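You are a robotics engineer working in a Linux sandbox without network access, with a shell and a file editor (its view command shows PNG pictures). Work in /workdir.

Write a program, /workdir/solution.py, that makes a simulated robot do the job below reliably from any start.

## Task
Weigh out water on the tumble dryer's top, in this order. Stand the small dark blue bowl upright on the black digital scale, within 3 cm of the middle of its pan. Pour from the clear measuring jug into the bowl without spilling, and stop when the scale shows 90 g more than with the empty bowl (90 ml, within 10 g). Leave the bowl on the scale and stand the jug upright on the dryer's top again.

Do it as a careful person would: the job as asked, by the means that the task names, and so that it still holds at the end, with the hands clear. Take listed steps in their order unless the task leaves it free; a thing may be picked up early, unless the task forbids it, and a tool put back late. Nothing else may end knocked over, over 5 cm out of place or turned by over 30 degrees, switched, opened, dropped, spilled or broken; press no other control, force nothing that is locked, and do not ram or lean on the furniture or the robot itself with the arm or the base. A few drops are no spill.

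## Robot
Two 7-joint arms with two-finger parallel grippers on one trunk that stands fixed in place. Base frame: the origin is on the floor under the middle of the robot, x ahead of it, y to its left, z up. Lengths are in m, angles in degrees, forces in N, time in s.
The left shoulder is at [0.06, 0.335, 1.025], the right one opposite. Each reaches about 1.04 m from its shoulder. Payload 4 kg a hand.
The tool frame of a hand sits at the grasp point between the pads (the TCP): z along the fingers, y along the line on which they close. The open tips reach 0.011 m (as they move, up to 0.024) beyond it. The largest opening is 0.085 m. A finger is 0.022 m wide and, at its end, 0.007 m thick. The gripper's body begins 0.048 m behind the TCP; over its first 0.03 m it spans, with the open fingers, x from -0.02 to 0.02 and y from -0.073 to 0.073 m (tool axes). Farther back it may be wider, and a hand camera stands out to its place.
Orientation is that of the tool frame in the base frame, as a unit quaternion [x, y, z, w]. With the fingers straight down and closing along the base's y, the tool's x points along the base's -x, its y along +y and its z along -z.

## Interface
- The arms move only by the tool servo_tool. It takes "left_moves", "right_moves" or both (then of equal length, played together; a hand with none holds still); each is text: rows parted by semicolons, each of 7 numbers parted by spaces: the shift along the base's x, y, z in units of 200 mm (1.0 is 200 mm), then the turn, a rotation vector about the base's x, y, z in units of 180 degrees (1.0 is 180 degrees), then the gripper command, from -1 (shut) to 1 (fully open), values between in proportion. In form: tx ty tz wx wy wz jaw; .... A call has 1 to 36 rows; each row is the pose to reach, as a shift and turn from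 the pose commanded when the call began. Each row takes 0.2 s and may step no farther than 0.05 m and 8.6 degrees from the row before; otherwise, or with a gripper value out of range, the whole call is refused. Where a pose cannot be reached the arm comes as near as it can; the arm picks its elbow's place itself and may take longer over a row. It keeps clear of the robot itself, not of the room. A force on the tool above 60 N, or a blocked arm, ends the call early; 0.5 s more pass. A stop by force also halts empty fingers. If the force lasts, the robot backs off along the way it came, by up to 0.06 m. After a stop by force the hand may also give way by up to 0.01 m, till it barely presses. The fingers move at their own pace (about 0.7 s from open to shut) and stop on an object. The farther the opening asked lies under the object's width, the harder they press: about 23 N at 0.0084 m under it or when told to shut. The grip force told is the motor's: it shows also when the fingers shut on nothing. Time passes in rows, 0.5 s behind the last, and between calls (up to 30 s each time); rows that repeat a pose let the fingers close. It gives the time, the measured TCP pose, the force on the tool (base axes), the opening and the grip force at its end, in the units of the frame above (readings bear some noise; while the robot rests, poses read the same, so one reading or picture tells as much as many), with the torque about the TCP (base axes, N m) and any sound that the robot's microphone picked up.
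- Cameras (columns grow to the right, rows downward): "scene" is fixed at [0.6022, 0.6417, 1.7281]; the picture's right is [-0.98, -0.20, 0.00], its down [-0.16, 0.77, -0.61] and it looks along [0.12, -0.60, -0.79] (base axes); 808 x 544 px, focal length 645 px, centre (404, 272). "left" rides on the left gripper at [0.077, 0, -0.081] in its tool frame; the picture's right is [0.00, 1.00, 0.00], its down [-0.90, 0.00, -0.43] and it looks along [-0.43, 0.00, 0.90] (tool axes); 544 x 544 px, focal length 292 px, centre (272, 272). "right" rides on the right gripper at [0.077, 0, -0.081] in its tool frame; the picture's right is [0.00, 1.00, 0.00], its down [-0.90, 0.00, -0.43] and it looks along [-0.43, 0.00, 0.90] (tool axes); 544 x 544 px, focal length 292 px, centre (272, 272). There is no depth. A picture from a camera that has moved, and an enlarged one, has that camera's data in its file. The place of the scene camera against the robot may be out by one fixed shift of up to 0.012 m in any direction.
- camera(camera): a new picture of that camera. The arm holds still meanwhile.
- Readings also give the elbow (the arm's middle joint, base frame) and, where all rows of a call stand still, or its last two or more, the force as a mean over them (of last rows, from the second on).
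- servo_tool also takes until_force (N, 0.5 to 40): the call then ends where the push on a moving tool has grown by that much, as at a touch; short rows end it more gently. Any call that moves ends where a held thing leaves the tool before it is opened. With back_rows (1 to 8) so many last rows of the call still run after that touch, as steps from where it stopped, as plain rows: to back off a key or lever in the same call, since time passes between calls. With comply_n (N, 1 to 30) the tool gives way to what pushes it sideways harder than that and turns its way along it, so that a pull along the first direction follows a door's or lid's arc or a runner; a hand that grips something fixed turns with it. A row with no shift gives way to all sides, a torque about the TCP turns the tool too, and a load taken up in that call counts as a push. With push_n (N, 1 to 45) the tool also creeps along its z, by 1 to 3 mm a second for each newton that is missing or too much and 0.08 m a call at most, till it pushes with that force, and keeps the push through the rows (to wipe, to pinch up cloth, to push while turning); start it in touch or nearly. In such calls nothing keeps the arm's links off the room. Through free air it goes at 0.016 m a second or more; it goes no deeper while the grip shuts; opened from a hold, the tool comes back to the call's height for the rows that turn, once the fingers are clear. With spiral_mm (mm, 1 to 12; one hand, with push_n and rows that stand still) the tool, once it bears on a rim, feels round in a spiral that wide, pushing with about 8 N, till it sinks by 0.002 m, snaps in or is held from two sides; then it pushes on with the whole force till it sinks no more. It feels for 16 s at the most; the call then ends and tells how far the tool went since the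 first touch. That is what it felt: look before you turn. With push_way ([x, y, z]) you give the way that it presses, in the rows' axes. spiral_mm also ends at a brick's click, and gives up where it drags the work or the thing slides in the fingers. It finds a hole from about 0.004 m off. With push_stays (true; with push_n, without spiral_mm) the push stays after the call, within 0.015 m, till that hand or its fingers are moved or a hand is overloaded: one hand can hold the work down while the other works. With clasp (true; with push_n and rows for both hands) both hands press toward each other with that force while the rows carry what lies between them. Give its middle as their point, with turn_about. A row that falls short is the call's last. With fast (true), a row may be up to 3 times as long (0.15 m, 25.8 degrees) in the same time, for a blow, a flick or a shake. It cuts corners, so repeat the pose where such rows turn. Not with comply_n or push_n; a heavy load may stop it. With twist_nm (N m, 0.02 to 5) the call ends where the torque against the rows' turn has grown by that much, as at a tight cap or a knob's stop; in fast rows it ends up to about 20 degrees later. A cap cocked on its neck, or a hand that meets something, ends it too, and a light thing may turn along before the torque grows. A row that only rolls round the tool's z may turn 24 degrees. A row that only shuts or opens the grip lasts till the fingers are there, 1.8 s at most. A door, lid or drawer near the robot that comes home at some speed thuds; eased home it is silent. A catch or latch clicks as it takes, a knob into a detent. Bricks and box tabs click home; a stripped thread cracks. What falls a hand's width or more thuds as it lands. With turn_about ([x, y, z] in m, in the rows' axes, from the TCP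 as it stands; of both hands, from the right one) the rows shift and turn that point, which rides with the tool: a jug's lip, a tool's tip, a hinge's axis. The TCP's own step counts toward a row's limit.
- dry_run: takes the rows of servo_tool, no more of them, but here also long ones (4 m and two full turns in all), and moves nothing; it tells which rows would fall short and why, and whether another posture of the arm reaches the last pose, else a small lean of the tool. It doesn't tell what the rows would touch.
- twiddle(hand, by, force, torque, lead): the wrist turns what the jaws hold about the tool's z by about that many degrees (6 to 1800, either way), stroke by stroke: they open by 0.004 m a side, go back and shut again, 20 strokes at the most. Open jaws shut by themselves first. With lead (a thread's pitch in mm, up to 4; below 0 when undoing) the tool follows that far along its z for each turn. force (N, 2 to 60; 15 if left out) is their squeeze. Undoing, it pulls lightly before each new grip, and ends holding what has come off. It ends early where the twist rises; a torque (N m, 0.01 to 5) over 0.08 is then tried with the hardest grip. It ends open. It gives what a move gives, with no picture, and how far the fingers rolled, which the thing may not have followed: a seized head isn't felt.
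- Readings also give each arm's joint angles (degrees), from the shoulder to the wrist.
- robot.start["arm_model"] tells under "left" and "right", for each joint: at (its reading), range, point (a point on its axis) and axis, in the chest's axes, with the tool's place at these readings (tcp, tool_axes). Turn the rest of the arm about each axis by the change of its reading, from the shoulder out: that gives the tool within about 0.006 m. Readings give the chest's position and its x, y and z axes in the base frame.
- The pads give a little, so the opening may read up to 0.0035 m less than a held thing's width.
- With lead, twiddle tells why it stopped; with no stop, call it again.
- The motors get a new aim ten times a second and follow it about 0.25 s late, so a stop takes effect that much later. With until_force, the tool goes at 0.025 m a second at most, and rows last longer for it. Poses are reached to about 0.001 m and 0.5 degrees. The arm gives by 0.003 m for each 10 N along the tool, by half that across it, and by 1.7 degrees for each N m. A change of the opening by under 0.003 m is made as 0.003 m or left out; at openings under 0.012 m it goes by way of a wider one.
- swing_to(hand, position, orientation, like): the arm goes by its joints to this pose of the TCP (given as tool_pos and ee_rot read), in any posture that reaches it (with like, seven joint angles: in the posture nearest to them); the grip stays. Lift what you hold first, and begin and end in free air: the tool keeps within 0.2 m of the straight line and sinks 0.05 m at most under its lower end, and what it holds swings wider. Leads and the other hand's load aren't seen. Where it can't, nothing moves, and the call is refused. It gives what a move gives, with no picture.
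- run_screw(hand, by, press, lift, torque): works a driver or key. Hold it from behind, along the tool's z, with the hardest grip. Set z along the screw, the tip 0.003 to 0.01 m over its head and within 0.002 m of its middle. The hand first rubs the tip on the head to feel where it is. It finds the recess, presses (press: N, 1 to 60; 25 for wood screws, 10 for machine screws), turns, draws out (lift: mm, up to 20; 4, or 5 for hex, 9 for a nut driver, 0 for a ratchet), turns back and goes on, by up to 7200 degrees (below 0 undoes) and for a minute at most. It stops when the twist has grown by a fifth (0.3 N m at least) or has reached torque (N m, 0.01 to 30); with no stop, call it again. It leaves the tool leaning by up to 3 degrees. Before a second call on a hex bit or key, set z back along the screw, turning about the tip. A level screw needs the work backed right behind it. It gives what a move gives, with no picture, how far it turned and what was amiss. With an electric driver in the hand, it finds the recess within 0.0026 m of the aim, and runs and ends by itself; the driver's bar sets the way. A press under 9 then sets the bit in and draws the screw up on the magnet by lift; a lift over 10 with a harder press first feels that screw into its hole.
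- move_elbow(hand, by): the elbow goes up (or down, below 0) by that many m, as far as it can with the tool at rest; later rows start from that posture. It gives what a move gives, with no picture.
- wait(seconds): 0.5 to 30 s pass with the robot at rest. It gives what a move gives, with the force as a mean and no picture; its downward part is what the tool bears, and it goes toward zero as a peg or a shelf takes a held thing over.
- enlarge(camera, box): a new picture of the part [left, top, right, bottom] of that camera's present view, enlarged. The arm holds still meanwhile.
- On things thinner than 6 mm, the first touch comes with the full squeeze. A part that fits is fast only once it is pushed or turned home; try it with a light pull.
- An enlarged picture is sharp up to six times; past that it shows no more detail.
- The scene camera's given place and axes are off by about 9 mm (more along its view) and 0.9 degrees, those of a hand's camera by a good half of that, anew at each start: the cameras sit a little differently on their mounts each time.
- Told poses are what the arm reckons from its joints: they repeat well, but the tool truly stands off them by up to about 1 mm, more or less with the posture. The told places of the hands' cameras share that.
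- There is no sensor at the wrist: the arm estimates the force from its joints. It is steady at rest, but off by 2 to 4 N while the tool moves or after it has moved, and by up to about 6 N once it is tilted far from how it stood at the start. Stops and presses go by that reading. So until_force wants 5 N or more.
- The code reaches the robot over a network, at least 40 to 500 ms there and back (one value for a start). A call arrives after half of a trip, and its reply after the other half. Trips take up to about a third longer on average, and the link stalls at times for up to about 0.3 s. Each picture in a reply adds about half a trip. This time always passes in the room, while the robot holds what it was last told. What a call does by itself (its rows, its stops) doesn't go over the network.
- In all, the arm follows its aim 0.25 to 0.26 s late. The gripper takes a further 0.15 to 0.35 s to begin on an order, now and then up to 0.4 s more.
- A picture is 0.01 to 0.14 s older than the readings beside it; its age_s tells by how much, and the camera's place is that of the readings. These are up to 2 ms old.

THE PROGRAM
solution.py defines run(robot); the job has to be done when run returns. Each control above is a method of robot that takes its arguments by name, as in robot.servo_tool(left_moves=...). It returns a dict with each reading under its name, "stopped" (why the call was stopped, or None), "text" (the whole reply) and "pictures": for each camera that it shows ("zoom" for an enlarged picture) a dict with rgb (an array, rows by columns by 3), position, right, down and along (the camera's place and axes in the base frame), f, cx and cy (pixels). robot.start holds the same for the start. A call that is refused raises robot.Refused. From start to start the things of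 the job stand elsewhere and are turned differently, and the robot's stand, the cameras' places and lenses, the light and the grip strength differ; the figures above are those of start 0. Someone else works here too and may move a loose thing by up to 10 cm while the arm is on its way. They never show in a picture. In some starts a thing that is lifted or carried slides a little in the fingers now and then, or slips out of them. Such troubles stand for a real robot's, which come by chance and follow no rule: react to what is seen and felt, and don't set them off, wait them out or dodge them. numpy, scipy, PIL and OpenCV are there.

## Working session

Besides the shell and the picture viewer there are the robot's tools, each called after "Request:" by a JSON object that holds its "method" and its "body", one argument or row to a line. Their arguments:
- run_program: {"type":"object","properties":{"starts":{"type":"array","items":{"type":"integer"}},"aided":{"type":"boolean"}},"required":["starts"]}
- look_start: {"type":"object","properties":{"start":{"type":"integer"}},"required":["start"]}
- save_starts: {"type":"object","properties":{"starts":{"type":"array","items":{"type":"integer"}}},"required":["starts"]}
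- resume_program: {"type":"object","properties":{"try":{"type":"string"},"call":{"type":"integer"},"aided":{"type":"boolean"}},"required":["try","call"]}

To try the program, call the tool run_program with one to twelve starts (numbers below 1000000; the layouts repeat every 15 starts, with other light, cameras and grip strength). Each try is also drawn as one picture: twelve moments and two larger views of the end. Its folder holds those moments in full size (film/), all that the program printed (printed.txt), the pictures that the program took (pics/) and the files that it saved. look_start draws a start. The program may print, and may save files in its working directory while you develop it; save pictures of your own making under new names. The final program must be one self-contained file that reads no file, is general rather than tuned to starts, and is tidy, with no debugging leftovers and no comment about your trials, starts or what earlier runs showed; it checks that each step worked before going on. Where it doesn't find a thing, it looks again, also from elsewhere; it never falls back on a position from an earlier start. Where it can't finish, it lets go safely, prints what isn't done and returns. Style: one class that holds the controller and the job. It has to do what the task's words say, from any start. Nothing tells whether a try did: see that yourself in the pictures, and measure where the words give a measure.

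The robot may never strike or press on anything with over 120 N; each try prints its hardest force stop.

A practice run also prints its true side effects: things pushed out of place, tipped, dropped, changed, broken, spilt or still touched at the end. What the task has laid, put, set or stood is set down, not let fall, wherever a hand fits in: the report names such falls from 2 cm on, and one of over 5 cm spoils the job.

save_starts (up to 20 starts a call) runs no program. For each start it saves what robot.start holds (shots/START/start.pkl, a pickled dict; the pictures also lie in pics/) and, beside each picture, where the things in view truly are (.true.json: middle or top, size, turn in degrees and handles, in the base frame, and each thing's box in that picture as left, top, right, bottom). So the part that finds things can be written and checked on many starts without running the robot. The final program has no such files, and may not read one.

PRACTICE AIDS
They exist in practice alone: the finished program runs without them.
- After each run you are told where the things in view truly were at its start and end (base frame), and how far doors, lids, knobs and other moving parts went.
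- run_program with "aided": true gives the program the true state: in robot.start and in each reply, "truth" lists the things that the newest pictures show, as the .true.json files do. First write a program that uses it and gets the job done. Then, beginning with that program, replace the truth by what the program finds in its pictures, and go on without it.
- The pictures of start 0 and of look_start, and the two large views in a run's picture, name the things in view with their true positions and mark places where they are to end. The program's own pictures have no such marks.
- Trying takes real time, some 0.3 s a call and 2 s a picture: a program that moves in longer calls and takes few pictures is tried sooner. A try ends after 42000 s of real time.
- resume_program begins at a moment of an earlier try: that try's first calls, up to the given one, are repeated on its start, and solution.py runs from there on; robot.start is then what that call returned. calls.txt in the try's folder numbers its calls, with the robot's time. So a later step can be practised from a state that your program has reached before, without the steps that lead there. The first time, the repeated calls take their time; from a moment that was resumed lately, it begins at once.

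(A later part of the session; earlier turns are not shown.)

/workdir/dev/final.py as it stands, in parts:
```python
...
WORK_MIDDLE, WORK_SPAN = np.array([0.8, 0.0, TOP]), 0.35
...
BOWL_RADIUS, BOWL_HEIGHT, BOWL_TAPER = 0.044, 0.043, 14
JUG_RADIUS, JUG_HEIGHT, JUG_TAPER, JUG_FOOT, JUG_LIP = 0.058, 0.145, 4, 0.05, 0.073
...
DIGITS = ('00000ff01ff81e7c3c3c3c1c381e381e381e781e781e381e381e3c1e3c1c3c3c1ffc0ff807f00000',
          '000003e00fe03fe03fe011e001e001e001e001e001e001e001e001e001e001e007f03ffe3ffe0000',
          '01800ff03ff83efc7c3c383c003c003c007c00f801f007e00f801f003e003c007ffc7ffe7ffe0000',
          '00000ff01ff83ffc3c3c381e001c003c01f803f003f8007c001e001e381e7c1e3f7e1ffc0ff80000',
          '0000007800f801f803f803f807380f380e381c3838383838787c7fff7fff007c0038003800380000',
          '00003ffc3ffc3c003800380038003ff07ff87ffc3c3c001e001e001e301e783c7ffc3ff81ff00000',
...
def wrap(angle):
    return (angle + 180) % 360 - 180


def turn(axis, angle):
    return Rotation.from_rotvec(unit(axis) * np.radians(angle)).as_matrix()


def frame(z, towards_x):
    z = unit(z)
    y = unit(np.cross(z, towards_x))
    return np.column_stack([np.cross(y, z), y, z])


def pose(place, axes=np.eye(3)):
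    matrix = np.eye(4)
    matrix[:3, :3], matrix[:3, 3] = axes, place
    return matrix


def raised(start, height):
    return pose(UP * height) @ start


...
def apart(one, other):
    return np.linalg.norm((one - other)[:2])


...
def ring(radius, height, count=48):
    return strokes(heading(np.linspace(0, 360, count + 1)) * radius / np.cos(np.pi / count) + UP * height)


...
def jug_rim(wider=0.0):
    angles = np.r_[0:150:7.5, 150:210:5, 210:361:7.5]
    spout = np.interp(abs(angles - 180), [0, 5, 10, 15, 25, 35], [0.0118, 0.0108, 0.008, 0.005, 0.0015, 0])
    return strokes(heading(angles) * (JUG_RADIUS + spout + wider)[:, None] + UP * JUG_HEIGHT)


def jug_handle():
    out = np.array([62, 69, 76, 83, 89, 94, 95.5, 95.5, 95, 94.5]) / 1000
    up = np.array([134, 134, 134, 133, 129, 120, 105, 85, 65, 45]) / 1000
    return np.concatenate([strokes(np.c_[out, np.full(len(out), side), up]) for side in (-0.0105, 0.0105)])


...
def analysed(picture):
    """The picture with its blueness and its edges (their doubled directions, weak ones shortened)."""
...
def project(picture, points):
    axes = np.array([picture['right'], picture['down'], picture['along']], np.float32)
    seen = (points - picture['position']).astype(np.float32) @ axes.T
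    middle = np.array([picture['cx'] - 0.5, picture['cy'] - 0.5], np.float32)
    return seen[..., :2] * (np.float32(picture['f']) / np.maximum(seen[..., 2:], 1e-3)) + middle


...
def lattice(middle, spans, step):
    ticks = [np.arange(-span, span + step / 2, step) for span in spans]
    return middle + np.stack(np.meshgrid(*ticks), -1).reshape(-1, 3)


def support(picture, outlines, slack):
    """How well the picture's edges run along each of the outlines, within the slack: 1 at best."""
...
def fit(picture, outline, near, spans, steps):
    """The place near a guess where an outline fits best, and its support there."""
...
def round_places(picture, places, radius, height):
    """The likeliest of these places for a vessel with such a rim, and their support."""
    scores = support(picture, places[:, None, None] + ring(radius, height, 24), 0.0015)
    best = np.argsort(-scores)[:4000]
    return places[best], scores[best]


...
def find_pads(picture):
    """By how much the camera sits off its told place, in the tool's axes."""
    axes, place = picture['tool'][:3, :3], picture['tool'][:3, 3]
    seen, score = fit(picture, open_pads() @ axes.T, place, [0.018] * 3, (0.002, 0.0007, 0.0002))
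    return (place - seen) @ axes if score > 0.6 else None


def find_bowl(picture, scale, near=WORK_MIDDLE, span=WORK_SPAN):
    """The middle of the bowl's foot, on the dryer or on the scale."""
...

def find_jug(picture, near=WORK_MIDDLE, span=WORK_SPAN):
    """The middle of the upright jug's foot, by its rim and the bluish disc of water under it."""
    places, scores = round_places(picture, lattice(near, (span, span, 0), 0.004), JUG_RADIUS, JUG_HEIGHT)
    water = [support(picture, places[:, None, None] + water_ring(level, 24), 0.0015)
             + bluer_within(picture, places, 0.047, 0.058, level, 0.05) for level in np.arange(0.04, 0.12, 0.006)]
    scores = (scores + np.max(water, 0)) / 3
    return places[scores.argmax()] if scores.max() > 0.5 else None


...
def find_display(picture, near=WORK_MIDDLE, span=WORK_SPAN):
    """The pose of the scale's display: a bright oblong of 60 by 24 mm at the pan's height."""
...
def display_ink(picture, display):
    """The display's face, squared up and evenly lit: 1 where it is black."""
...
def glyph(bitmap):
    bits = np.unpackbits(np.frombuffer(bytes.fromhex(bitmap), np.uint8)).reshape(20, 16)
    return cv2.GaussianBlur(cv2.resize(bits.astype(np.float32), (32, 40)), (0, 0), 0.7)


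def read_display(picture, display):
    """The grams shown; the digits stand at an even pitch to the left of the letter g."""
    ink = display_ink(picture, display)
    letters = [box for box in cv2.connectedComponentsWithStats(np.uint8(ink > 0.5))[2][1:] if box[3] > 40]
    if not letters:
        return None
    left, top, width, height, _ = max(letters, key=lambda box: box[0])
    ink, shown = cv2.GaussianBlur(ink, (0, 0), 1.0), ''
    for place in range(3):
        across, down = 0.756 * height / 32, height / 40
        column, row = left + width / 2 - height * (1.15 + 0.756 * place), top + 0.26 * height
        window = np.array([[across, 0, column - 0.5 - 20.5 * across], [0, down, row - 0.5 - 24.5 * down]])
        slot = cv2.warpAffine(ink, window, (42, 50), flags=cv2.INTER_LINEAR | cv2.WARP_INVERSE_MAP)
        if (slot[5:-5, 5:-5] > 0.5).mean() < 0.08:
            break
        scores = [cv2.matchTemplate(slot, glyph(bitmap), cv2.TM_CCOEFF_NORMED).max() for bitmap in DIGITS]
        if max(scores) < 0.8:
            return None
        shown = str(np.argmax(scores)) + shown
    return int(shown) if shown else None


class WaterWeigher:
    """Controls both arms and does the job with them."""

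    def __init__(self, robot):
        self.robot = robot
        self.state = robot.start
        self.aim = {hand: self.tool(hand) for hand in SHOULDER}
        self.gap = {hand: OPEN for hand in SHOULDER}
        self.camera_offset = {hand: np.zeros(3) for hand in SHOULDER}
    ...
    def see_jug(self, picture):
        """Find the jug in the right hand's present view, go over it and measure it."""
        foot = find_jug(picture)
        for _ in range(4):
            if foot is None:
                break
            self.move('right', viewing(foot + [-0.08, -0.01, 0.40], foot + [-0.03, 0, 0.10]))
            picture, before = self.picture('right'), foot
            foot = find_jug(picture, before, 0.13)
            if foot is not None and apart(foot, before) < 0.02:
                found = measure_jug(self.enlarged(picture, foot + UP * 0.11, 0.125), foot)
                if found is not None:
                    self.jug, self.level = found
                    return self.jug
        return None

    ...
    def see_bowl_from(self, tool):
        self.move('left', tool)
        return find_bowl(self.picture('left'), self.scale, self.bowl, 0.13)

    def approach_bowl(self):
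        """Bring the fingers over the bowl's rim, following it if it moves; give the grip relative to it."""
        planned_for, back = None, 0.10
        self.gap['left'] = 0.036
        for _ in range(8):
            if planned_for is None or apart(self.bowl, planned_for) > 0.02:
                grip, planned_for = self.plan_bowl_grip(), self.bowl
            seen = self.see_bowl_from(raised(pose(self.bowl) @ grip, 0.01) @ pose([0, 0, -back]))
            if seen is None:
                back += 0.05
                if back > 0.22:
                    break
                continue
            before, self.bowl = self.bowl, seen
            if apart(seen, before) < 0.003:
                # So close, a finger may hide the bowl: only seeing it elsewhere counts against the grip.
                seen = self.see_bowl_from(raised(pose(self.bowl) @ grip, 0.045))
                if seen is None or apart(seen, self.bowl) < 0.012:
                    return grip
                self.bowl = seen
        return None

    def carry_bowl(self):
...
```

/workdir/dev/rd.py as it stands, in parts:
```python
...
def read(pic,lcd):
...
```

View /workdir/dev/retries.png

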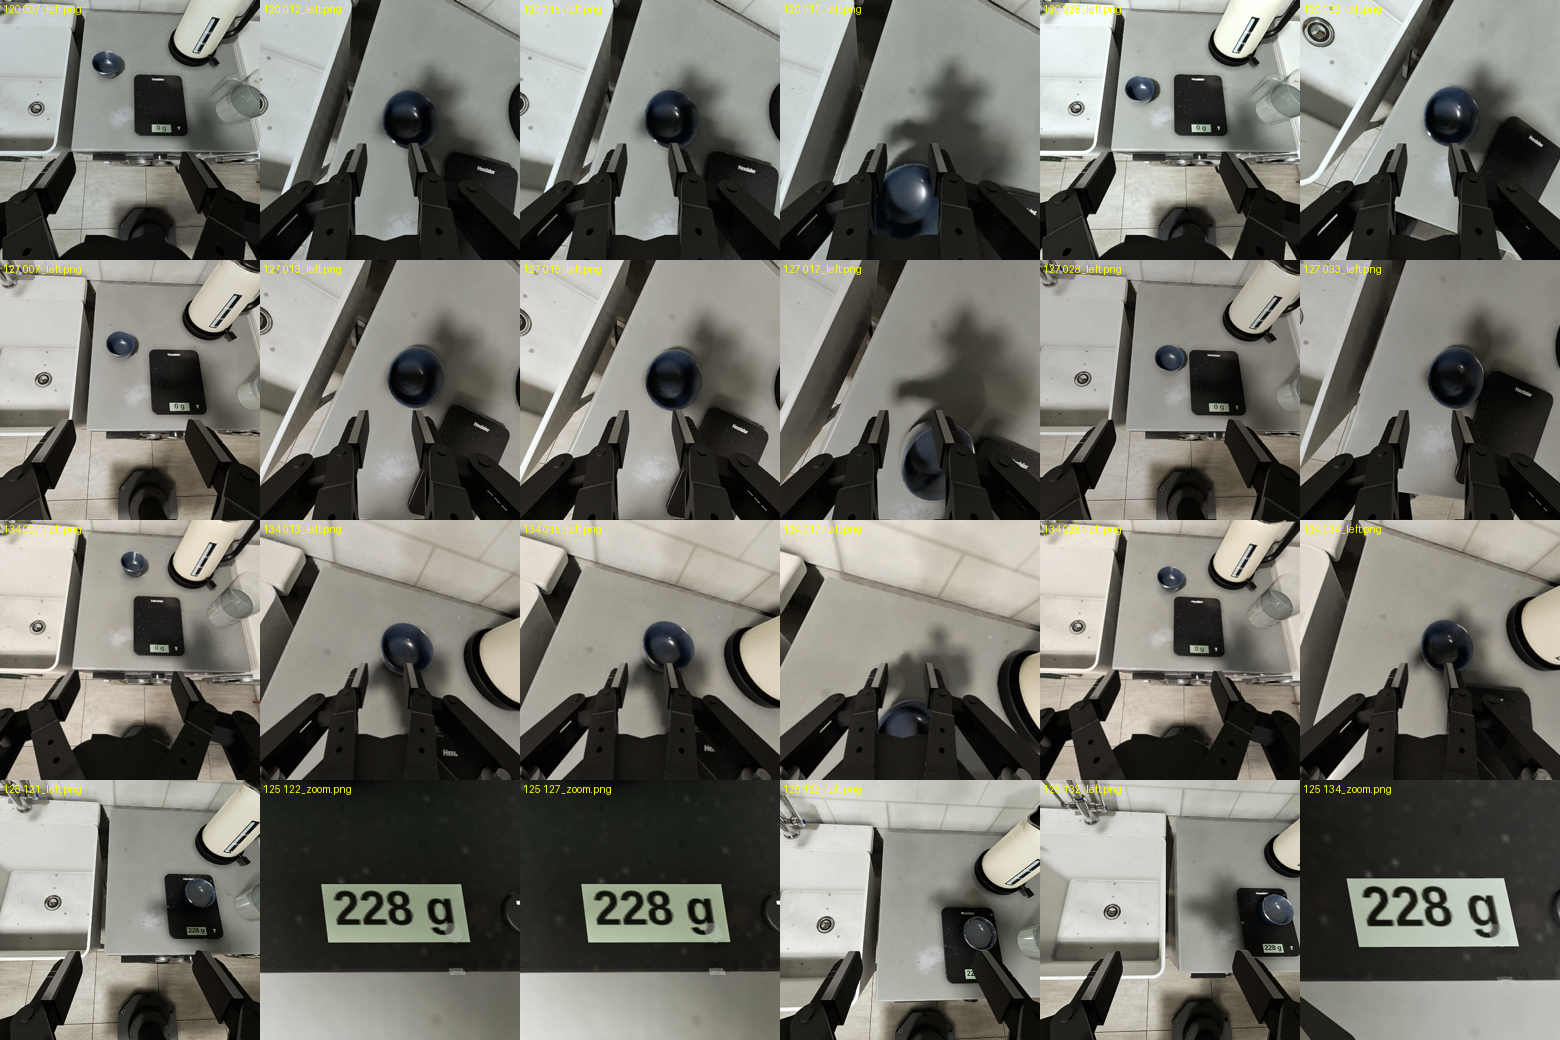

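```bash
cd /workdir && cp dev/final.py dev/final_v3.py && cat > dev/rl.py <<'EOF'
import sys, glob, os, json
import numpy as np
from PIL import Image
sys.path.insert(0, 'dev')
import final_v3 as F
def load(p, off=np.zeros(3)):
    j = json.load(open(p[:-4] + '.json'))
    j = {k: (np.array(v) if isinstance(v, list) else v) for k, v in j.items()}
    j['rgb'] = np.array(Image.open(p).convert('RGB'))
    cam = F.pose(j['position'], np.column_stack([-j['down'], j['right'], j['along']]))
    j['tool'] = cam @ np.linalg.inv(F.pose(F.CAMERA_PLACE, F.frame(F.CAMERA_ALONG, (1, 0, 0))))
    j['position'] = j['position'] + j['tool'][:3, :3] @ off
    return F.analysed(j)
def groups(d):
    pics = sorted(glob.glob(d + '/pics/*.png'), key=lambda p: int(os.path.basename(p).split('_')[0]))[3:]
    out = []
    for p in pics:
        n = os.path.basename(p).split('_')[1][:-4]
        if n == 'zoom': out[-1][2].append(p)
        else: out.append((n, p, []))
    return out
def offsets(gs):
    o = {}
    for h in ('left', 'right'):
        f = F.find_pads(load(next(g[1] for g in gs if g[0] == h)))
        o[h] = np.zeros(3) if f is None else f
    return o
EOF
cat > dev/inks.py <<'EOF'
from rl import *
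import pickle, cv2
from multiprocessing import Pool
def work(d):
    gs = groups(d); off = offsets(gs); res = []
    for hand, p, zs in gs:
        if len(zs) < 2: continue
        disp = F.find_display(load(p, off[hand]))
        if disp is None: print('nodisp', p); continue
        for z in zs:
            pic = load(z, off[hand]); seen = F.find_display(pic, disp[:3, 3], 0.05)
            if seen is None: print('noseen', z); continue
            res.append(dict(file=z, ink=F.display_ink(pic, seen), old=F.read_display(pic, seen), seen=seen, off=off[hand]))
    return res
if __name__ == '__main__':
    cv2.setNumThreads(1)
    with Pool(4) as pool: data = sum(pool.map(work, sorted(glob.glob('runs/02[034]_start*'))), [])
    pickle.dump(data, open('dev/inks.pkl', 'wb'))
    print(len(data), 'unread', [x['file'][5:] for x in data if x['old'] is None])
    by = {}
    for x in data:
        if x['old'] is None: continue
        box = max([b for b in cv2.connectedComponentsWithStats(np.uint8(x['ink'] > .5))[2][1:] if b[3] > 40], key=lambda b: b[0])
        by.setdefault(len(str(x['old'])), []).append([box[0] + box[2] / 2, box[1], box[3]])
    for n, v in by.items(): print(n, len(v), np.percentile(v, [0, 2, 50, 98, 100], axis=0).T.tolist())
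EOF
python dev/inks.py
cat > dev/j120.py <<'EOF'
from rl import *
d = 'runs/023_start120'; gs = groups(d); off = offsets(gs)['right']
ims = []
for hand, p, zs in [g for g in gs if g[0] == 'right' and len(g[2]) == 1][:5]:
    foot0 = F.find_jug(load(p, off)); pic = load(zs[0], off)
    foot, s0 = F.fit(pic, F.ring(F.JUG_RADIUS, F.JUG_HEIGHT), foot0, (0.012, 0.012, 0), (0.002, 0.0007))
    angles = np.arange(0., 360.); marks = np.concatenate([F.jug_handle(), F.jug_rim()[20:32]])
    sc = F.support(pic, np.stack([foot + marks @ F.turn(F.UP, a).T for a in angles]), 0.001); a = angles[sc.argmax()]
    rim = np.concatenate([F.jug_rim(-0.001), F.jug_rim(0.001)]) @ F.turn(F.UP, a).T
    f2, s = F.fit(pic, rim, foot, [0.003] * 3, (0.001, 0.0004))
    print(zs[0][-12:], foot0.round(4), foot.round(4), round(s0, 2), a, 'ratio', round(sc.max() / sc[abs(F.wrap(angles - a)) > 20].max(), 2), f2.round(4), round(s, 2))
    import cv2
    im = pic['rgb'].copy()
    for q in F.project(pic, f2 + rim[::3, 0]): cv2.circle(im, tuple(int(v) for v in q), 1, (255, 0, 0), -1)
    ims.append(cv2.resize(im, (500, 500)))
Image.fromarray(np.hstack([ims[0], ims[4]])).save('dev/j120.png')
EOF
python dev/j120.py; grep -nE "measure_jug" runs/022_start62/log.txt | tail -14 | cut -c1-170
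```

```text
705 unread ['024_start125/pics/122_zoom.png', '024_start125/pics/123_zoom.png', '024_start125/pics/124_zoom.png', '024_start125/pics/125_zoom.png', '024_start125/pics/126_zoom.png', '024_start125/pics/127_zoom.png']
1 158 [[149.0, 149.5, 150.5, 151.93, 152.5], [17.0, 18.0, 18.0, 19.0, 19.0], [63.0, 63.0, 65.0, 65.0, 66.0]]
3 541 [[191.0, 191.5, 192.5, 193.5, 193.5], [19.0, 20.0, 20.0, 21.0, 21.0], [58.0, 58.0, 59.0, 60.0, 61.0]]
060_zoom.png [0.778 0.07  0.85 ] [0.7831 0.0691 0.85  ] 0.33 50.0 ratio 1.03 [0.7834 0.0696 0.8493] 0.39
064_zoom.png [0.778 0.07  0.85 ] [0.7824 0.0651 0.85  ] 0.35 309.0 ratio 1.15 [0.7829 0.0658 0.8491] 0.38
067_zoom.png [0.778 0.07  0.85 ] [0.7818 0.0665 0.85  ] 0.35 308.0 ratio 1.09 [0.7829 0.068  0.8455] 0.38
070_zoom.png [0.778 0.07  0.85 ] [0.7845 0.0672 0.85  ] 0.31 52.0 ratio 1.17 [0.7808 0.0669 0.8485] 0.38
076_zoom.png [ 0.738 -0.174  0.85 ] [ 0.7351 -0.1762  0.85  ] 0.61 62.0 ratio 2.78 [ 0.7344 -0.1751  0.8519] 0.63
67:SCORE measure_jug see_jug pic20 0.68 ratio 3.27
68:  pic20 measure_jug ([0.7482, -0.1357, 0.85], np.float64(-143.0), np.float64(0.0805)) ([0.737, -0.147, 0.922], -143.0, 0)
87:SCORE measure_jug see_jug pic24 0.69 ratio 3.43
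88:  pic24 measure_jug ([0.7481, -0.1358, 0.85], np.float64(-89.0), np.float64(0.0815)) ([0.748, -0.153, 0.922], -89.0, 0)
141:SCORE measure_jug see_jug pic39 0.37 ratio 1.20
142:  pic39 measure_jug None ([0.753, -0.151, 0.922], -86.0, 0)
146:SCORE measure_jug see_jug pic41 0.36 ratio 1.28
147:  pic41 measure_jug None ([0.753, -0.151, 0.922], -86.0, 0)
151:SCORE measure_jug see_jug pic43 0.39 ratio 1.04
152:  pic43 measure_jug None ([0.753, -0.151, 0.922], -86.0, 0)
156:SCORE measure_jug see_jug pic45 0.38 ratio 1.04
157:  pic45 measure_jug None ([0.753, -0.151, 0.922], -86.0, 0)
164:SCORE measure_jug see_jug pic48 0.68 ratio 3.71
165:  pic48 measure_jug ([0.7521, -0.1342, 0.85], np.float64(-85.0), np.float64(0.0795)) ([0.753, -0.151, 0.922], -86.0, 0)
```

```bash
cd /workdir && python - <<'EOF'
s = open('dev/final.py').read()
def swap(old, new):
    global s
    assert s.count(old) == 1, (s.count(old), old)
    s = s.replace(old, new)

swap('''def find_jug(picture, near=WORK_MIDDLE, span=WORK_SPAN):
    """The middle of the upright jug's foot, by its rim and the bluish disc of water under it."""
    places, scores = round_places(picture, lattice(near, (span, span, 0), 0.004), JUG_RADIUS, JUG_HEIGHT)
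''', '''def find_jug(picture, bowl, near=WORK_MIDDLE, span=WORK_SPAN):
    """The middle of the upright jug's foot, by its rim and the bluish disc of water under it."""
    places = lattice(near, (span, span, 0), 0.004)
    free = np.linalg.norm((places - bowl)[:, :2], axis=1) > BOWL_RADIUS + JUG_FOOT
    places, scores = round_places(picture, places[free], JUG_RADIUS, JUG_HEIGHT)
''')
swap("foot = find_jug(picture)\n", "foot = find_jug(picture, self.bowl)\n")
swap("foot = find_jug(picture, before, 0.13)", "foot = find_jug(picture, self.bowl, before, 0.13)")

a, b = s.index('def read_display('), s.index('class WaterWeigher')
s = s[:a] + '''def read_digit(ink, column, width, height):
    """The digit that clearly fits best in a slot of this size (pixels) about the column."""
    across, down = width / 32, height / 40
    window = np.array([[across, 0, column - 20.5 * across], [0, down, 34.7 - 24.5 * down]])
    slot = cv2.warpAffine(ink, window, (42, 50), flags=cv2.INTER_LINEAR | cv2.WARP_INVERSE_MAP)
    scores = [cv2.matchTemplate(slot, glyph(bitmap), cv2.TM_CCOEFF_NORMED).max() for bitmap in DIGITS]
    second, best = sorted(scores)[-2:]
    return str(np.argmax(scores)) if best > 0.7 and best > second + 0.04 else None


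def read_display(picture, display):
    """The grams shown; the line is centred, and is set smaller when it has three digits."""
    ink = cv2.GaussianBlur(display_ink(picture, display), (0, 0), 1.0)
    for count, height in ((3, 59), (2, 65), (1, 65)):
        width = 0.756 * height
        columns = 115.5 + width * (np.arange(count) - count / 2 - 0.31)
        digits = [read_digit(ink, column, width, height) for column in columns]
        if all(digits) and (ink[:, :int(columns[0] - width / 2)] > 0.5).mean() < 0.08:
            return int(''.join(digits))
    return None


''' + s[b:]

swap('''        planned_for, back = None, 0.10
        self.gap['left'] = 0.036
        for _ in range(8):
''', '''        planned_for, back, hidden = None, 0.10, False
        self.gap['left'] = 0.036
        for _ in range(10):
''')
swap('''            if apart(seen, before) < 0.003:
                # So close, a finger may hide the bowl: only seeing it elsewhere counts against the grip.
                seen = self.see_bowl_from(raised(pose(self.bowl) @ grip, 0.045))
                if seen is None or apart(seen, self.bowl) < 0.012:
                    return grip
                self.bowl = seen
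        return None
''', '''            if apart(seen, before) > 0.003:
                hidden = False
                continue
            seen = self.see_bowl_from(raised(pose(self.bowl) @ grip, 0.045))
            if seen is None:
                # So close, a finger may hide the bowl: it will do if a look from farther back finds it unmoved.
                if hidden:
                    return grip
                hidden = True
            elif apart(seen, self.bowl) < 0.012:
                return grip
            else:
                self.bowl = seen
        return None
''')
open('dev/final.py', 'w').write(s)
EOF
cat > dev/trd.py <<'EOF'
import sys, pickle, collections
import numpy as np, cv2
sys.path.insert(0, 'dev')
import final as N, final_v3 as O
data = pickle.load(open('dev/inks.pkl', 'rb'))
N.display_ink = O.display_ink = lambda ink, _: ink
print('differ', [(x['file'][5:], x['old'], N.read_display(x['ink'], 0)) for x in data if N.read_display(x['ink'], 0) != x['old']])
marg = collections.defaultdict(list)
def prof(f, e, a):
    if e == 'return' and f.f_code.co_name == 'read_digit' and a and f.f_locals['best'] > .8: marg[a].append((f.f_locals['best'], f.f_locals['best'] - f.f_locals['second']))
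sys.setprofile(prof); [N.read_display(x['ink'], 0) for x in data]; sys.setprofile(None)
for k in sorted(marg): print(k, len(marg[k]), np.min(marg[k], 0).round(2), np.median(marg[k], 0).round(2))
rng = np.random.default_rng(0); tally = collections.Counter(); wrong = []
good = [x for x in data if x['old'] and x['old'] > 99]
Y, X = np.mgrid[:88, :232].astype(np.float32)
for _ in range(2500):
    x = good[rng.integers(len(good))]; cx, cy, r = rng.uniform(10, 220), rng.uniform(0, 88), rng.uniform(12, 28)
    m = cv2.GaussianBlur((np.hypot(X - cx, Y - cy) < r).astype(np.float32), (0, 0), 2)
    k, sh = rng.uniform(0, .25), rng.uniform(-3, 3, 2)
    ink = cv2.remap(x['ink'], (X - m * (k * (X - cx) + sh[0])).astype(np.float32), (Y - m * (k * (Y - cy) + sh[1])).astype(np.float32), cv2.INTER_LINEAR)
    ink = (ink * (1 - m * rng.uniform(.2, .9))).astype(np.float32)
    for name, M in (('old', O), ('new', N)):
        v = M.read_display(ink, 0); res = 'none' if v is None else 'ok' if v == x['old'] else 'WRONG'; tally[name, res] += 1
        if res == 'WRONG': wrong.append((name, x['old'], v))
print(sorted(tally.items())); print([w for w in wrong if w[0] == 'new'][:25]); print([w for w in wrong if w[0] == 'old'][:12])
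EOF
python dev/trd.py
cat > dev/tjj.py <<'EOF'
from rl import *
import final as N, cv2
from multiprocessing import Pool
def work(d):
    gs = groups(d); off = offsets(gs); out = []
    first = next((k for k, g in enumerate(gs) if g[0] == 'right' and len(g[2]) == 1), None)
    if first is None: return out
    g = [g for g in gs[:first] if g[0] == 'left' and len(g[2]) >= 2][-1]
    pic = load(g[1], off['left']); bowl = F.find_bowl(pic, F.find_display(pic) @ F.pose([F.DISPLAY_TO_PAN, 0, 0]))
    for k in range(first - 1, len(gs) - 1):
        if gs[k][0] == 'right' and not gs[k][2] and gs[k + 1][0] == 'right' and len(gs[k + 1][2]) == 1:
            pic = load(gs[k][1], off['right']); a, b = F.find_jug(pic), N.find_jug(pic, bowl)
            out.append((gs[k][1][5:], a, b))
    return out
if __name__ == '__main__':
    cv2.setNumThreads(1)
    with Pool(4) as pool: res = sum(pool.map(work, sorted(glob.glob('runs/02[034]_start*'))), [])
    print(len(res), 'survey pictures; changed:', [r for r in res if r[1] is None or r[2] is None or F.apart(r[1], r[2]) > 0.001])
EOF
python dev/tjj.py
```

```text
differ [('024_start125/pics/122_zoom.png', None, 228), ('024_start125/pics/123_zoom.png', None, 228), ('024_start125/pics/124_zoom.png', None, 228), ('024_start125/pics/125_zoom.png', None, 228), ('024_start125/pics/126_zoom.png', None, 228), ('024_start125/pics/127_zoom.png', None, 228)]
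0 594 [0.8  0.14] [0.96 0.18]
1 406 [0.95 0.32] [0.97 0.35]
2 334 [0.95 0.3 ] [0.96 0.32]
3 76 [0.94 0.18] [0.96 0.21]
4 226 [0.95 0.42] [0.96 0.49]
5 66 [0.94 0.17] [0.96 0.19]
6 65 [0.96 0.16] [0.96 0.17]
7 46 [0.96 0.37] [0.97 0.38]
8 50 [0.95 0.14] [0.96 0.16]
9 87 [0.96 0.2 ] [0.97 0.22]
[(('new', 'WRONG'), 10), (('new', 'none'), 91), (('new', 'ok'), 2399), (('old', 'WRONG'), 6), (('old', 'none'), 376), (('old', 'ok'), 2118)]
[('new', 215, 1), ('new', 140, 4), ('new', 159, 5), ('new', 197, 9), ('new', 228, 223), ('new', 140, 4), ('new', 228, 223), ('new', 140, 4), ('new', 199, 9), ('new', 140, 4)]
[('old', 199, 9), ('old', 140, 0), ('old', 228, 223), ('old', 214, 4), ('old', 140, 0), ('old', 140, 0)]
110 survey pictures; changed: [('023_start117/pics/083_right.png', array([ 0.75 , -0.186,  0.85 ]), array([ 0.754, -0.186,  0.85 ])), ('023_start120/pics/057_right.png', array([0.782, 0.078, 0.85 ]), array([ 0.734, -0.174,  0.85 ])), ('023_start120/pics/095_right.png', array([ 0.75 , -0.138,  0.85 ]), array([ 0.746, -0.138,  0.85 ])), ('024_start129/pics/059_right.png', array([ 0.75 , -0.146,  0.85 ]), array([ 0.746, -0.146,  0.85 ]))]
```

```bash
cd /workdir && python - <<'EOF'
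s = open('dev/final.py').read()
old = '''        if all(digits) and (ink[:, :int(columns[0] - width / 2)] > 0.5).mean() < 0.08:
'''
new = '''        margin = int(columns[0] - width / 2)
        if all(digits) and max((ink[:, :margin] > 0.5).mean(), (ink[:, -margin:] > 0.5).mean()) < 0.08:
'''
assert s.count(old) == 1
s = s.replace(old, new).replace('best > second + 0.04', 'best > second + 0.07')
open('dev/final.py', 'w').write(s)
EOF
python dev/trd.py | cut -c1-400 | grep -vE "^[0-9] "; diff dev/final_v3.py dev/final.py; awk 'length > 120' dev/final.py; python -m pyflakes dev/final.py 2>&1 | head; cp dev/final.py solution.py; python -m py_compile solution.py && echo ok
```

```text
differ [('024_start125/pics/122_zoom.png', None, 228), ('024_start125/pics/123_zoom.png', None, 228), ('024_start125/pics/124_zoom.png', None, 228), ('024_start125/pics/125_zoom.png', None, 228), ('024_start125/pics/126_zoom.png', None, 228), ('024_start125/pics/127_zoom.png', None, 228)]
[(('new', 'none'), 131), (('new', 'ok'), 2369), (('old', 'WRONG'), 6), (('old', 'none'), 376), (('old', 'ok'), 2118)]
[]
[('old', 199, 9), ('old', 140, 0), ('old', 228, 223), ('old', 214, 4), ('old', 140, 0), ('old', 140, 0)]
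275c275
< def find_jug(picture, near=WORK_MIDDLE, span=WORK_SPAN):
---
> def find_jug(picture, bowl, near=WORK_MIDDLE, span=WORK_SPAN):
277c277,279
<     places, scores = round_places(picture, lattice(near, (span, span, 0), 0.004), JUG_RADIUS, JUG_HEIGHT)
---
>     places = lattice(near, (span, span, 0), 0.004)
>     free = np.linalg.norm((places - bowl)[:, :2], axis=1) > BOWL_RADIUS + JUG_FOOT
>     places, scores = round_places(picture, places[free], JUG_RADIUS, JUG_HEIGHT)
347a350,359
> def read_digit(ink, column, width, height):
>     """The digit that clearly fits best in a slot of this size (pixels) about the column."""
>     across, down = width / 32, height / 40
>     window = np.array([[across, 0, column - 20.5 * across], [0, down, 34.7 - 24.5 * down]])
>     slot = cv2.warpAffine(ink, window, (42, 50), flags=cv2.INTER_LINEAR | cv2.WARP_INVERSE_MAP)
>     scores = [cv2.matchTemplate(slot, glyph(bitmap), cv2.TM_CCOEFF_NORMED).max() for bitmap in DIGITS]
>     second, best = sorted(scores)[-2:]
>     return str(np.argmax(scores)) if best > 0.7 and best > second + 0.07 else None
> 
> 
349,367c361,370
<     """The grams shown; the digits stand at an even pitch to the left of the letter g."""
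<     ink = display_ink(picture, display)
<     letters = [box for box in cv2.connectedComponentsWithStats(np.uint8(ink > 0.5))[2][1:] if box[3] > 40]
<     if not letters:
<         return None
<     left, top, width, height, _ = max(letters, key=lambda box: box[0])
<     ink, shown = cv2.GaussianBlur(ink, (0, 0), 1.0), ''
<     for place in range(3):
<         across, down = 0.756 * height / 32, height / 40
<         column, row = left + width / 2 - height * (1.15 + 0.756 * place), top + 0.26 * height
<         window = np.array([[across, 0, column - 0.5 - 20.5 * across], [0, down, row - 0.5 - 24.5 * down]])
<         slot = cv2.warpAffine(ink, window, (42, 50), flags=cv2.INTER_LINEAR | cv2.WARP_INVERSE_MAP)
<         if (slot[5:-5, 5:-5] > 0.5).mean() < 0.08:
<             break
<         scores = [cv2.matchTemplate(slot, glyph(bitmap), cv2.TM_CCOEFF_NORMED).max() for bitmap in DIGITS]
<         if max(scores) < 0.8:
<             return None
<         shown = str(np.argmax(scores)) + shown
<     return int(shown) if shown else None
---
>     """The grams shown; the line is centred, and is set smaller when it has three digits."""
>     ink = cv2.GaussianBlur(display_ink(picture, display), (0, 0), 1.0)
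>     for count, height in ((3, 59), (2, 65), (1, 65)):
>         width = 0.756 * height
>         columns = 115.5 + width * (np.arange(count) - count / 2 - 0.31)
>         digits = [read_digit(ink, column, width, height) for column in columns]
>         margin = int(columns[0] - width / 2)
>         if all(digits) and max((ink[:, :margin] > 0.5).mean(), (ink[:, -margin:] > 0.5).mean()) < 0.08:
>             return int(''.join(digits))
>     return None
507c510
<         foot = find_jug(picture)
---
>         foot = find_jug(picture, self.bowl)
513c516
<             foot = find_jug(picture, before, 0.13)
---
>             foot = find_jug(picture, self.bowl, before, 0.13)
563c566
<         planned_for, back = None, 0.10
---
>         planned_for, back, hidden = None, 0.10, False
565c568
<         for _ in range(8):
---
>         for _ in range(10):
575,578c578,584
<             if apart(seen, before) < 0.003:
<                 # So close, a finger may hide the bowl: only seeing it elsewhere counts against the grip.
<                 seen = self.see_bowl_from(raised(pose(self.bowl) @ grip, 0.045))
<                 if seen is None or apart(seen, self.bowl) < 0.012:
---
>             if apart(seen, before) > 0.003:
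>                 hidden = False
>                 continue
>             seen = self.see_bowl_from(raised(pose(self.bowl) @ grip, 0.045))
>             if seen is None:
>                 # So close, a finger may hide the bowl: it will do if a look from farther back finds it unmoved.
>                 if hidden:
579a586,589
>                 hidden = True
>             elif apart(seen, self.bowl) < 0.012:
>                 return grip
>             else:
python3.13: No module named pyflakes
ok
```

Request:
{"method": "run_program", "body": {
  "starts": [102,120,125,127,134]
}}

```text
start 102: the program ran to its end; ended at 197 s after 117 calls; force stops 0; side effects: none; picture: runs/025_start102/film.png
truly, at the start (base frame, m): lather bowl middle [0.938, 0.156, 0.871], turned 145.0 degrees; powder scale pan top [0.768, 0.02, 0.868], turned -90.0 degrees; water jug middle [0.762, -0.222, 0.922], turned 82.0 degrees; tumble dryer top top [0.882, 0.0, 0.85], turned -90.0 degrees
truly, at the end (base frame, m): lather bowl middle [0.77, 0.016, 0.889], turned 147.0 degrees; powder scale pan top [0.768, 0.02, 0.868], turned -90.0 degrees; water jug middle [0.752, -0.201, 0.922], turned -73.0 degrees; tumble dryer top top [0.882, 0.0, 0.85], turned -90.0 degrees; powder scale tare button middle [0.664, -0.035, 0.869], slid to -0.0 (shut 0.0, open 0.002); powder scale middle [0.75, 0.02, 0.859], turned -90.0 degrees; tumble dryer power button middle [0.591, -0.15, 0.76], slid to -0.0 (shut 0.0, open 0.002); tumble dryer start button middle [0.591, -0.255, 0.76], slid to -0.0 (shut 0.0, open 0.002); tumble dryer water tank middle [0.665, 0.188, 0.768], slid to 0.0 (shut 0.0, open 0.2); tumble dryer program dial middle [0.583, 0.005, 0.776],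 turned to 0.0 degrees (shut 0.0, open 315.0)
truly, parts that move: powder scale tare button slides from 0 (shut) to 2 (open) mm: -0 at the start, -0 to -0 on the way, -0 at the end; tumble dryer water tank slides from 0 (shut) to 200 (open) mm: 0 at the start, 0 to 0 on the way, 0 at the end; tumble dryer program dial turns from 0 (shut) to 315 (open) degrees: 0 at the start, 0 to 0 on the way, 0 at the end; tumble dryer power button slides from 0 (shut) to 2 (open) mm: -0 at the start, -0 to -0 on the way, -0 at the end; tumble dryer start button slides from 0 (shut) to 2 (open) mm: -0 at the start, -0 to -0 on the way, -0 at the end; kettle lid turns from 0 (shut) to 82 (open) degrees: -0 at the start, -0 to -0 on the way, -0 at the end; kettle switch turns from 0 (shut) to 14 (open) degrees: 0 at the start, 0 to 0 on the way, 0 at the end; cold tap turns from 0 (shut) to 85 (open) degrees: 0 at the start, 0 to 0 on the way, 0 at the end
Done: the bowl stands on the scale with 91 g of water, and the jug stands on the dryer.

start 120: the program ran to its end; ended at 186 s after 117 calls; force stops 0; side effects: none; picture: runs/025_start120/film.png
truly, at the start (base frame, m): lather bowl middle [0.884, 0.25, 0.871], turned -145.0 degrees; powder scale pan top [0.768, 0.07, 0.868], turned -90.0 degrees; water jug middle [0.741, -0.163, 0.922], turned 62.0 degrees; tumble dryer top top [0.882, 0.05, 0.85], turned -90.0 degrees
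truly, at the end (base frame, m): lather bowl middle [0.778, 0.072, 0.889], turned -129.0 degrees; powder scale pan top [0.768, 0.07, 0.868], turned -90.0 degrees; water jug middle [0.75, -0.151, 0.922], turned -91.0 degrees; tumble dryer top top [0.882, 0.05, 0.85], turned -90.0 degrees; powder scale tare button middle [0.664, 0.015, 0.869], slid to -0.0 (shut 0.0, open 0.002); powder scale middle [0.75, 0.07, 0.859], turned -90.0 degrees; tumble dryer program dial middle [0.583, 0.055, 0.776], turned to 0.0 degrees (shut 0.0, open 315.0); vinegar bowl middle [0.74, -0.41, 0.876], turned -90.0 degrees; tumble dryer water tank middle [0.665, 0.238, 0.768], slid to 0.0 (shut 0.0, open 0.2)
truly, parts that move: powder scale tare button slides from 0 (shut) to 2 (open) mm: -0 at the start, -0 to -0 on the way, -0 at the end; tumble dryer program dial turns from 0 (shut) to 315 (open) degrees: 0 at the start, 0 to 0 on the way, 0 at the end; tumble dryer water tank slides from 0 (shut) to 200 (open) mm: 0 at the start, 0 to 0 on the way, 0 at the end; tumble dryer start button slides from 0 (shut) to 2 (open) mm: -0 at the start, -0 to -0 on the way, -0 at the end; tumble dryer power button slides from 0 (shut) to 2 (open) mm: -0 at the start, -0 to -0 on the way, -0 at the end; kettle lid turns from 0 (shut) to 82 (open) degrees: -0 at the start, -0 to -0 on the way, -0 at the end; kettle switch turns from 0 (shut) to 14 (open) degrees: 0 at the start, 0 to 0 on the way, 0 at the end; cold tap turns from 0 (shut) to 85 (open) degrees: 0 at the start, 0 to 0 on the way, 0 at the end
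Done: the bowl stands on the scale with 91 g of water, and the jug stands on the dryer.

start 125: the program ran to its end; ended at 161 s after 100 calls; force stops 0; side effects: none; picture: runs/025_start125/film.png
truly, at the start (base frame, m): lather bowl middle [0.595, 0.187, 0.871], turned 29.0 degrees; powder scale pan top [0.718, -0.03, 0.868], turned -90.0 degrees; water jug middle [0.654, -0.209, 0.922], turned -176.0 degrees; tumble dryer top top [0.832, -0.05, 0.85], turned -90.0 degrees; powder scale tare button middle [0.614, -0.085, 0.869], slid to -0.0 (shut 0.0, open 0.002); tumble dryer program dial middle [0.533, -0.045, 0.776], turned to 0.0 degrees (shut 0.0, open 315.0); tumble dryer power button middle [0.541, -0.2, 0.76], slid to -0.0 (shut 0.0, open 0.002); powder scale middle [0.7, -0.03, 0.859], turned -90.0 degrees; tumble dryer start button middle [0.541, -0.305, 0.76], slid to -0.0 (shut 0.0, open 0.002)
truly, at the end (base frame, m): lather bowl middle [0.725, -0.033, 0.889], turned 30.0 degrees; powder scale pan top [0.718, -0.03, 0.868], turned -90.0 degrees; water jug middle [0.7, -0.25, 0.922], turned -88.0 degrees; tumble dryer top top [0.832, -0.05, 0.85], turned -90.0 degrees; powder scale tare button middle [0.614, -0.085, 0.869], slid to -0.0 (shut 0.0, open 0.002); powder scale middle [0.7, -0.03, 0.859], turned -90.0 degrees; tumble dryer water tank middle [0.615, 0.138, 0.768], slid to 0.0 (shut 0.0, open 0.2); kettle lid middle [0.951, -0.176, 1.065], turned to -0.0 degrees (shut 0.0, open 82.0); tumble dryer program dial middle [0.533, -0.045, 0.776], turned to 0.0 degrees (shut 0.0, open 315.0); kettle switch middle [0.853, -0.228, 0.888], turned to 0.0 degrees (shut 0.0, open 14.0)
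truly, parts that move: powder scale tare button slides from 0 (shut) to 2 (open) mm: -0 at the start, -0 to -0 on the way, -0 at the end; tumble dryer program dial turns from 0 (shut) to 315 (open) degrees: 0 at the start, 0 to 0 on the way, 0 at the end; tumble dryer power button slides from 0 (shut) to 2 (open) mm: -0 at the start, -0 to -0 on the way, -0 at the end; tumble dryer start button slides from 0 (shut) to 2 (open) mm: -0 at the start, -0 to -0 on the way, -0 at the end; tumble dryer water tank slides from 0 (shut) to 200 (open) mm: 0 at the start, 0 to 0 on the way, 0 at the end; kettle lid turns from 0 (shut) to 82 (open) degrees: -0 at the start, -0 to -0 on the way, -0 at the end; kettle switch turns from 0 (shut) to 14 (open) degrees: 0 at the start, 0 to 0 on the way, 0 at the end; washing machine soap drawer slides from 0 (shut) to 200 (open) mm: 0 at the start, 0 to 0 on the way, 0 at the end
Done: the bowl stands on the scale with 90 g of water, and the jug stands on the dryer.

start 127: the program ran to its end; ended at 187 s after 102 calls; force stops 0; side effects: none; picture: runs/025_start127/film.png
truly, at the start (base frame, m): lather bowl middle [0.813, 0.2, 0.871], turned 153.0 degrees; powder scale pan top [0.718, 0.02, 0.868], turned -90.0 degrees; water jug middle [0.664, -0.235, 0.922], turned -16.0 degrees; tumble dryer top top [0.832, 0.0, 0.85], turned -90.0 degrees; powder scale tare button middle [0.614, -0.035, 0.869], slid to -0.0 (shut 0.0, open 0.002); tumble dryer program dial middle [0.533, 0.005, 0.776], turned to 0.0 degrees (shut 0.0, open 315.0); tumble dryer water tank middle [0.615, 0.188, 0.768], slid to 0.0 (shut 0.0, open 0.2); powder scale middle [0.7, 0.02, 0.859], turned -90.0 degrees; tumble dryer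 power button middle [0.541, -0.15, 0.76], slid to -0.0 (shut 0.0, open 0.002)
truly, at the end (base frame, m): lather bowl middle [0.722, 0.019, 0.889], turned 155.0 degrees; powder scale pan top [0.718, 0.02, 0.868], turned -90.0 degrees; water jug middle [0.7, -0.199, 0.922], turned -93.0 degrees; tumble dryer top top [0.832, 0.0, 0.85], turned -90.0 degrees; powder scale tare button middle [0.614, -0.035, 0.869], slid to -0.0 (shut 0.0, open 0.002); powder scale middle [0.7, 0.02, 0.859], turned -90.0 degrees; tumble dryer water tank middle [0.615, 0.188, 0.768], slid to 0.0 (shut 0.0, open 0.2); kettle switch middle [0.853, -0.178, 0.888], turned to 0.0 degrees (shut 0.0, open 14.0); kettle lid middle [0.951, -0.126, 1.065], turned to -0.0 degrees (shut 0.0, open 82.0); vinegar bowl middle [0.69, -0.46, 0.876], turned -90.0 degrees; tumble dryer program dial middle [0.533, 0.005, 0.776], turned to 0.0 degrees (shut 0.0, open 315.0)
truly, parts that move: powder scale tare button slides from 0 (shut) to 2 (open) mm: -0 at the start, -0 to -0 on the way, -0 at the end; tumble dryer program dial turns from 0 (shut) to 315 (open) degrees: 0 at the start, 0 to 0 on the way, 0 at the end; tumble dryer water tank slides from 0 (shut) to 200 (open) mm: 0 at the start, 0 to 0 on the way, 0 at the end; tumble dryer power button slides from 0 (shut) to 2 (open) mm: -0 at the start, -0 to -0 on the way, -0 at the end; kettle switch turns from 0 (shut) to 14 (open) degrees: 0 at the start, 0 to 0 on the way, 0 at the end; tumble dryer start button slides from 0 (shut) to 2 (open) mm: -0 at the start, -0 to -0 on the way, -0 at the end; kettle lid turns from 0 (shut) to 82 (open) degrees: -0 at the start, -0 to -0 on the way, -0 at the end; washing machine soap drawer slides from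 0 (shut) to 200 (open) mm: 0 at the start, 0 to 0 on the way, 0 at the end
Done: the bowl stands on the scale with 92 g of water, and the jug stands on the dryer.

start 134: the program ran to its end; ended at 155 s after 86 calls; force stops 0; side effects: none; picture: runs/025_start134/film.png
truly, at the start (base frame, m): lather bowl middle [0.985, 0.159, 0.871], turned -9.0 degrees; powder scale pan top [0.768, 0.07, 0.868], turned -90.0 degrees; water jug middle [0.801, -0.182, 0.922], turned -89.0 degrees; tumble dryer top top [0.882, 0.05, 0.85], turned -90.0 degrees; powder scale tare button middle [0.664, 0.015, 0.869], slid to -0.0 (shut 0.0, open 0.002); tumble dryer power button middle [0.591, -0.1, 0.76], slid to -0.0 (shut 0.0, open 0.002); tumble dryer start button middle [0.591, -0.205, 0.76], slid to -0.0 (shut 0.0, open 0.002); tumble dryer program dial middle [0.583, 0.055, 0.776], turned to 0.0 degrees (shut 0.0, open 315.0); powder scale middle [0.75, 0.07, 0.859], turned -90.0 degrees
truly, at the end (base frame, m): lather bowl middle [0.765, 0.069, 0.889], turned -12.0 degrees; powder scale pan top [0.768, 0.07, 0.868], turned -90.0 degrees; water jug middle [0.803, -0.181, 0.922], turned -87.0 degrees; tumble dryer top top [0.882, 0.05, 0.85], turned -90.0 degrees; powder scale tare button middle [0.664, 0.015, 0.869], slid to -0.0 (shut 0.0, open 0.002); powder scale middle [0.75, 0.07, 0.859], turned -90.0 degrees; tumble dryer start button middle [0.591, -0.205, 0.76], slid to -0.0 (shut 0.0, open 0.002); tumble dryer program dial middle [0.583, 0.055, 0.776], turned to 0.0 degrees (shut 0.0, open 315.0); vinegar bowl middle [0.74, -0.41, 0.876], turned -90.0 degrees; tumble dryer water tank middle [0.665, 0.238, 0.768], slid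 to 0.0 (shut 0.0, open 0.2)
truly, parts that move: powder scale tare button slides from 0 (shut) to 2 (open) mm: -0 at the start, -0 to -0 on the way, -0 at the end; tumble dryer power button slides from 0 (shut) to 2 (open) mm: -0 at the start, -0 to -0 on the way, -0 at the end; tumble dryer start button slides from 0 (shut) to 2 (open) mm: -0 at the start, -0 to -0 on the way, -0 at the end; tumble dryer program dial turns from 0 (shut) to 315 (open) degrees: 0 at the start, 0 to 0 on the way, 0 at the end; tumble dryer water tank slides from 0 (shut) to 200 (open) mm: 0 at the start, 0 to 0 on the way, 0 at the end; kettle lid turns from 0 (shut) to 82 (open) degrees: -0 at the start, -0 to -0 on the way, -0 at the end; kettle switch turns from 0 (shut) to 14 (open) degrees: 0 at the start, 0 to 0 on the way, 0 at the end; washing machine soap drawer slides from 0 (shut) to 200 (open) mm: 0 at the start, 0 to 0 on the way, 0 at the end
Done: the bowl stands on the scale with 90 g of water, and the jug stands on the dryer.
```

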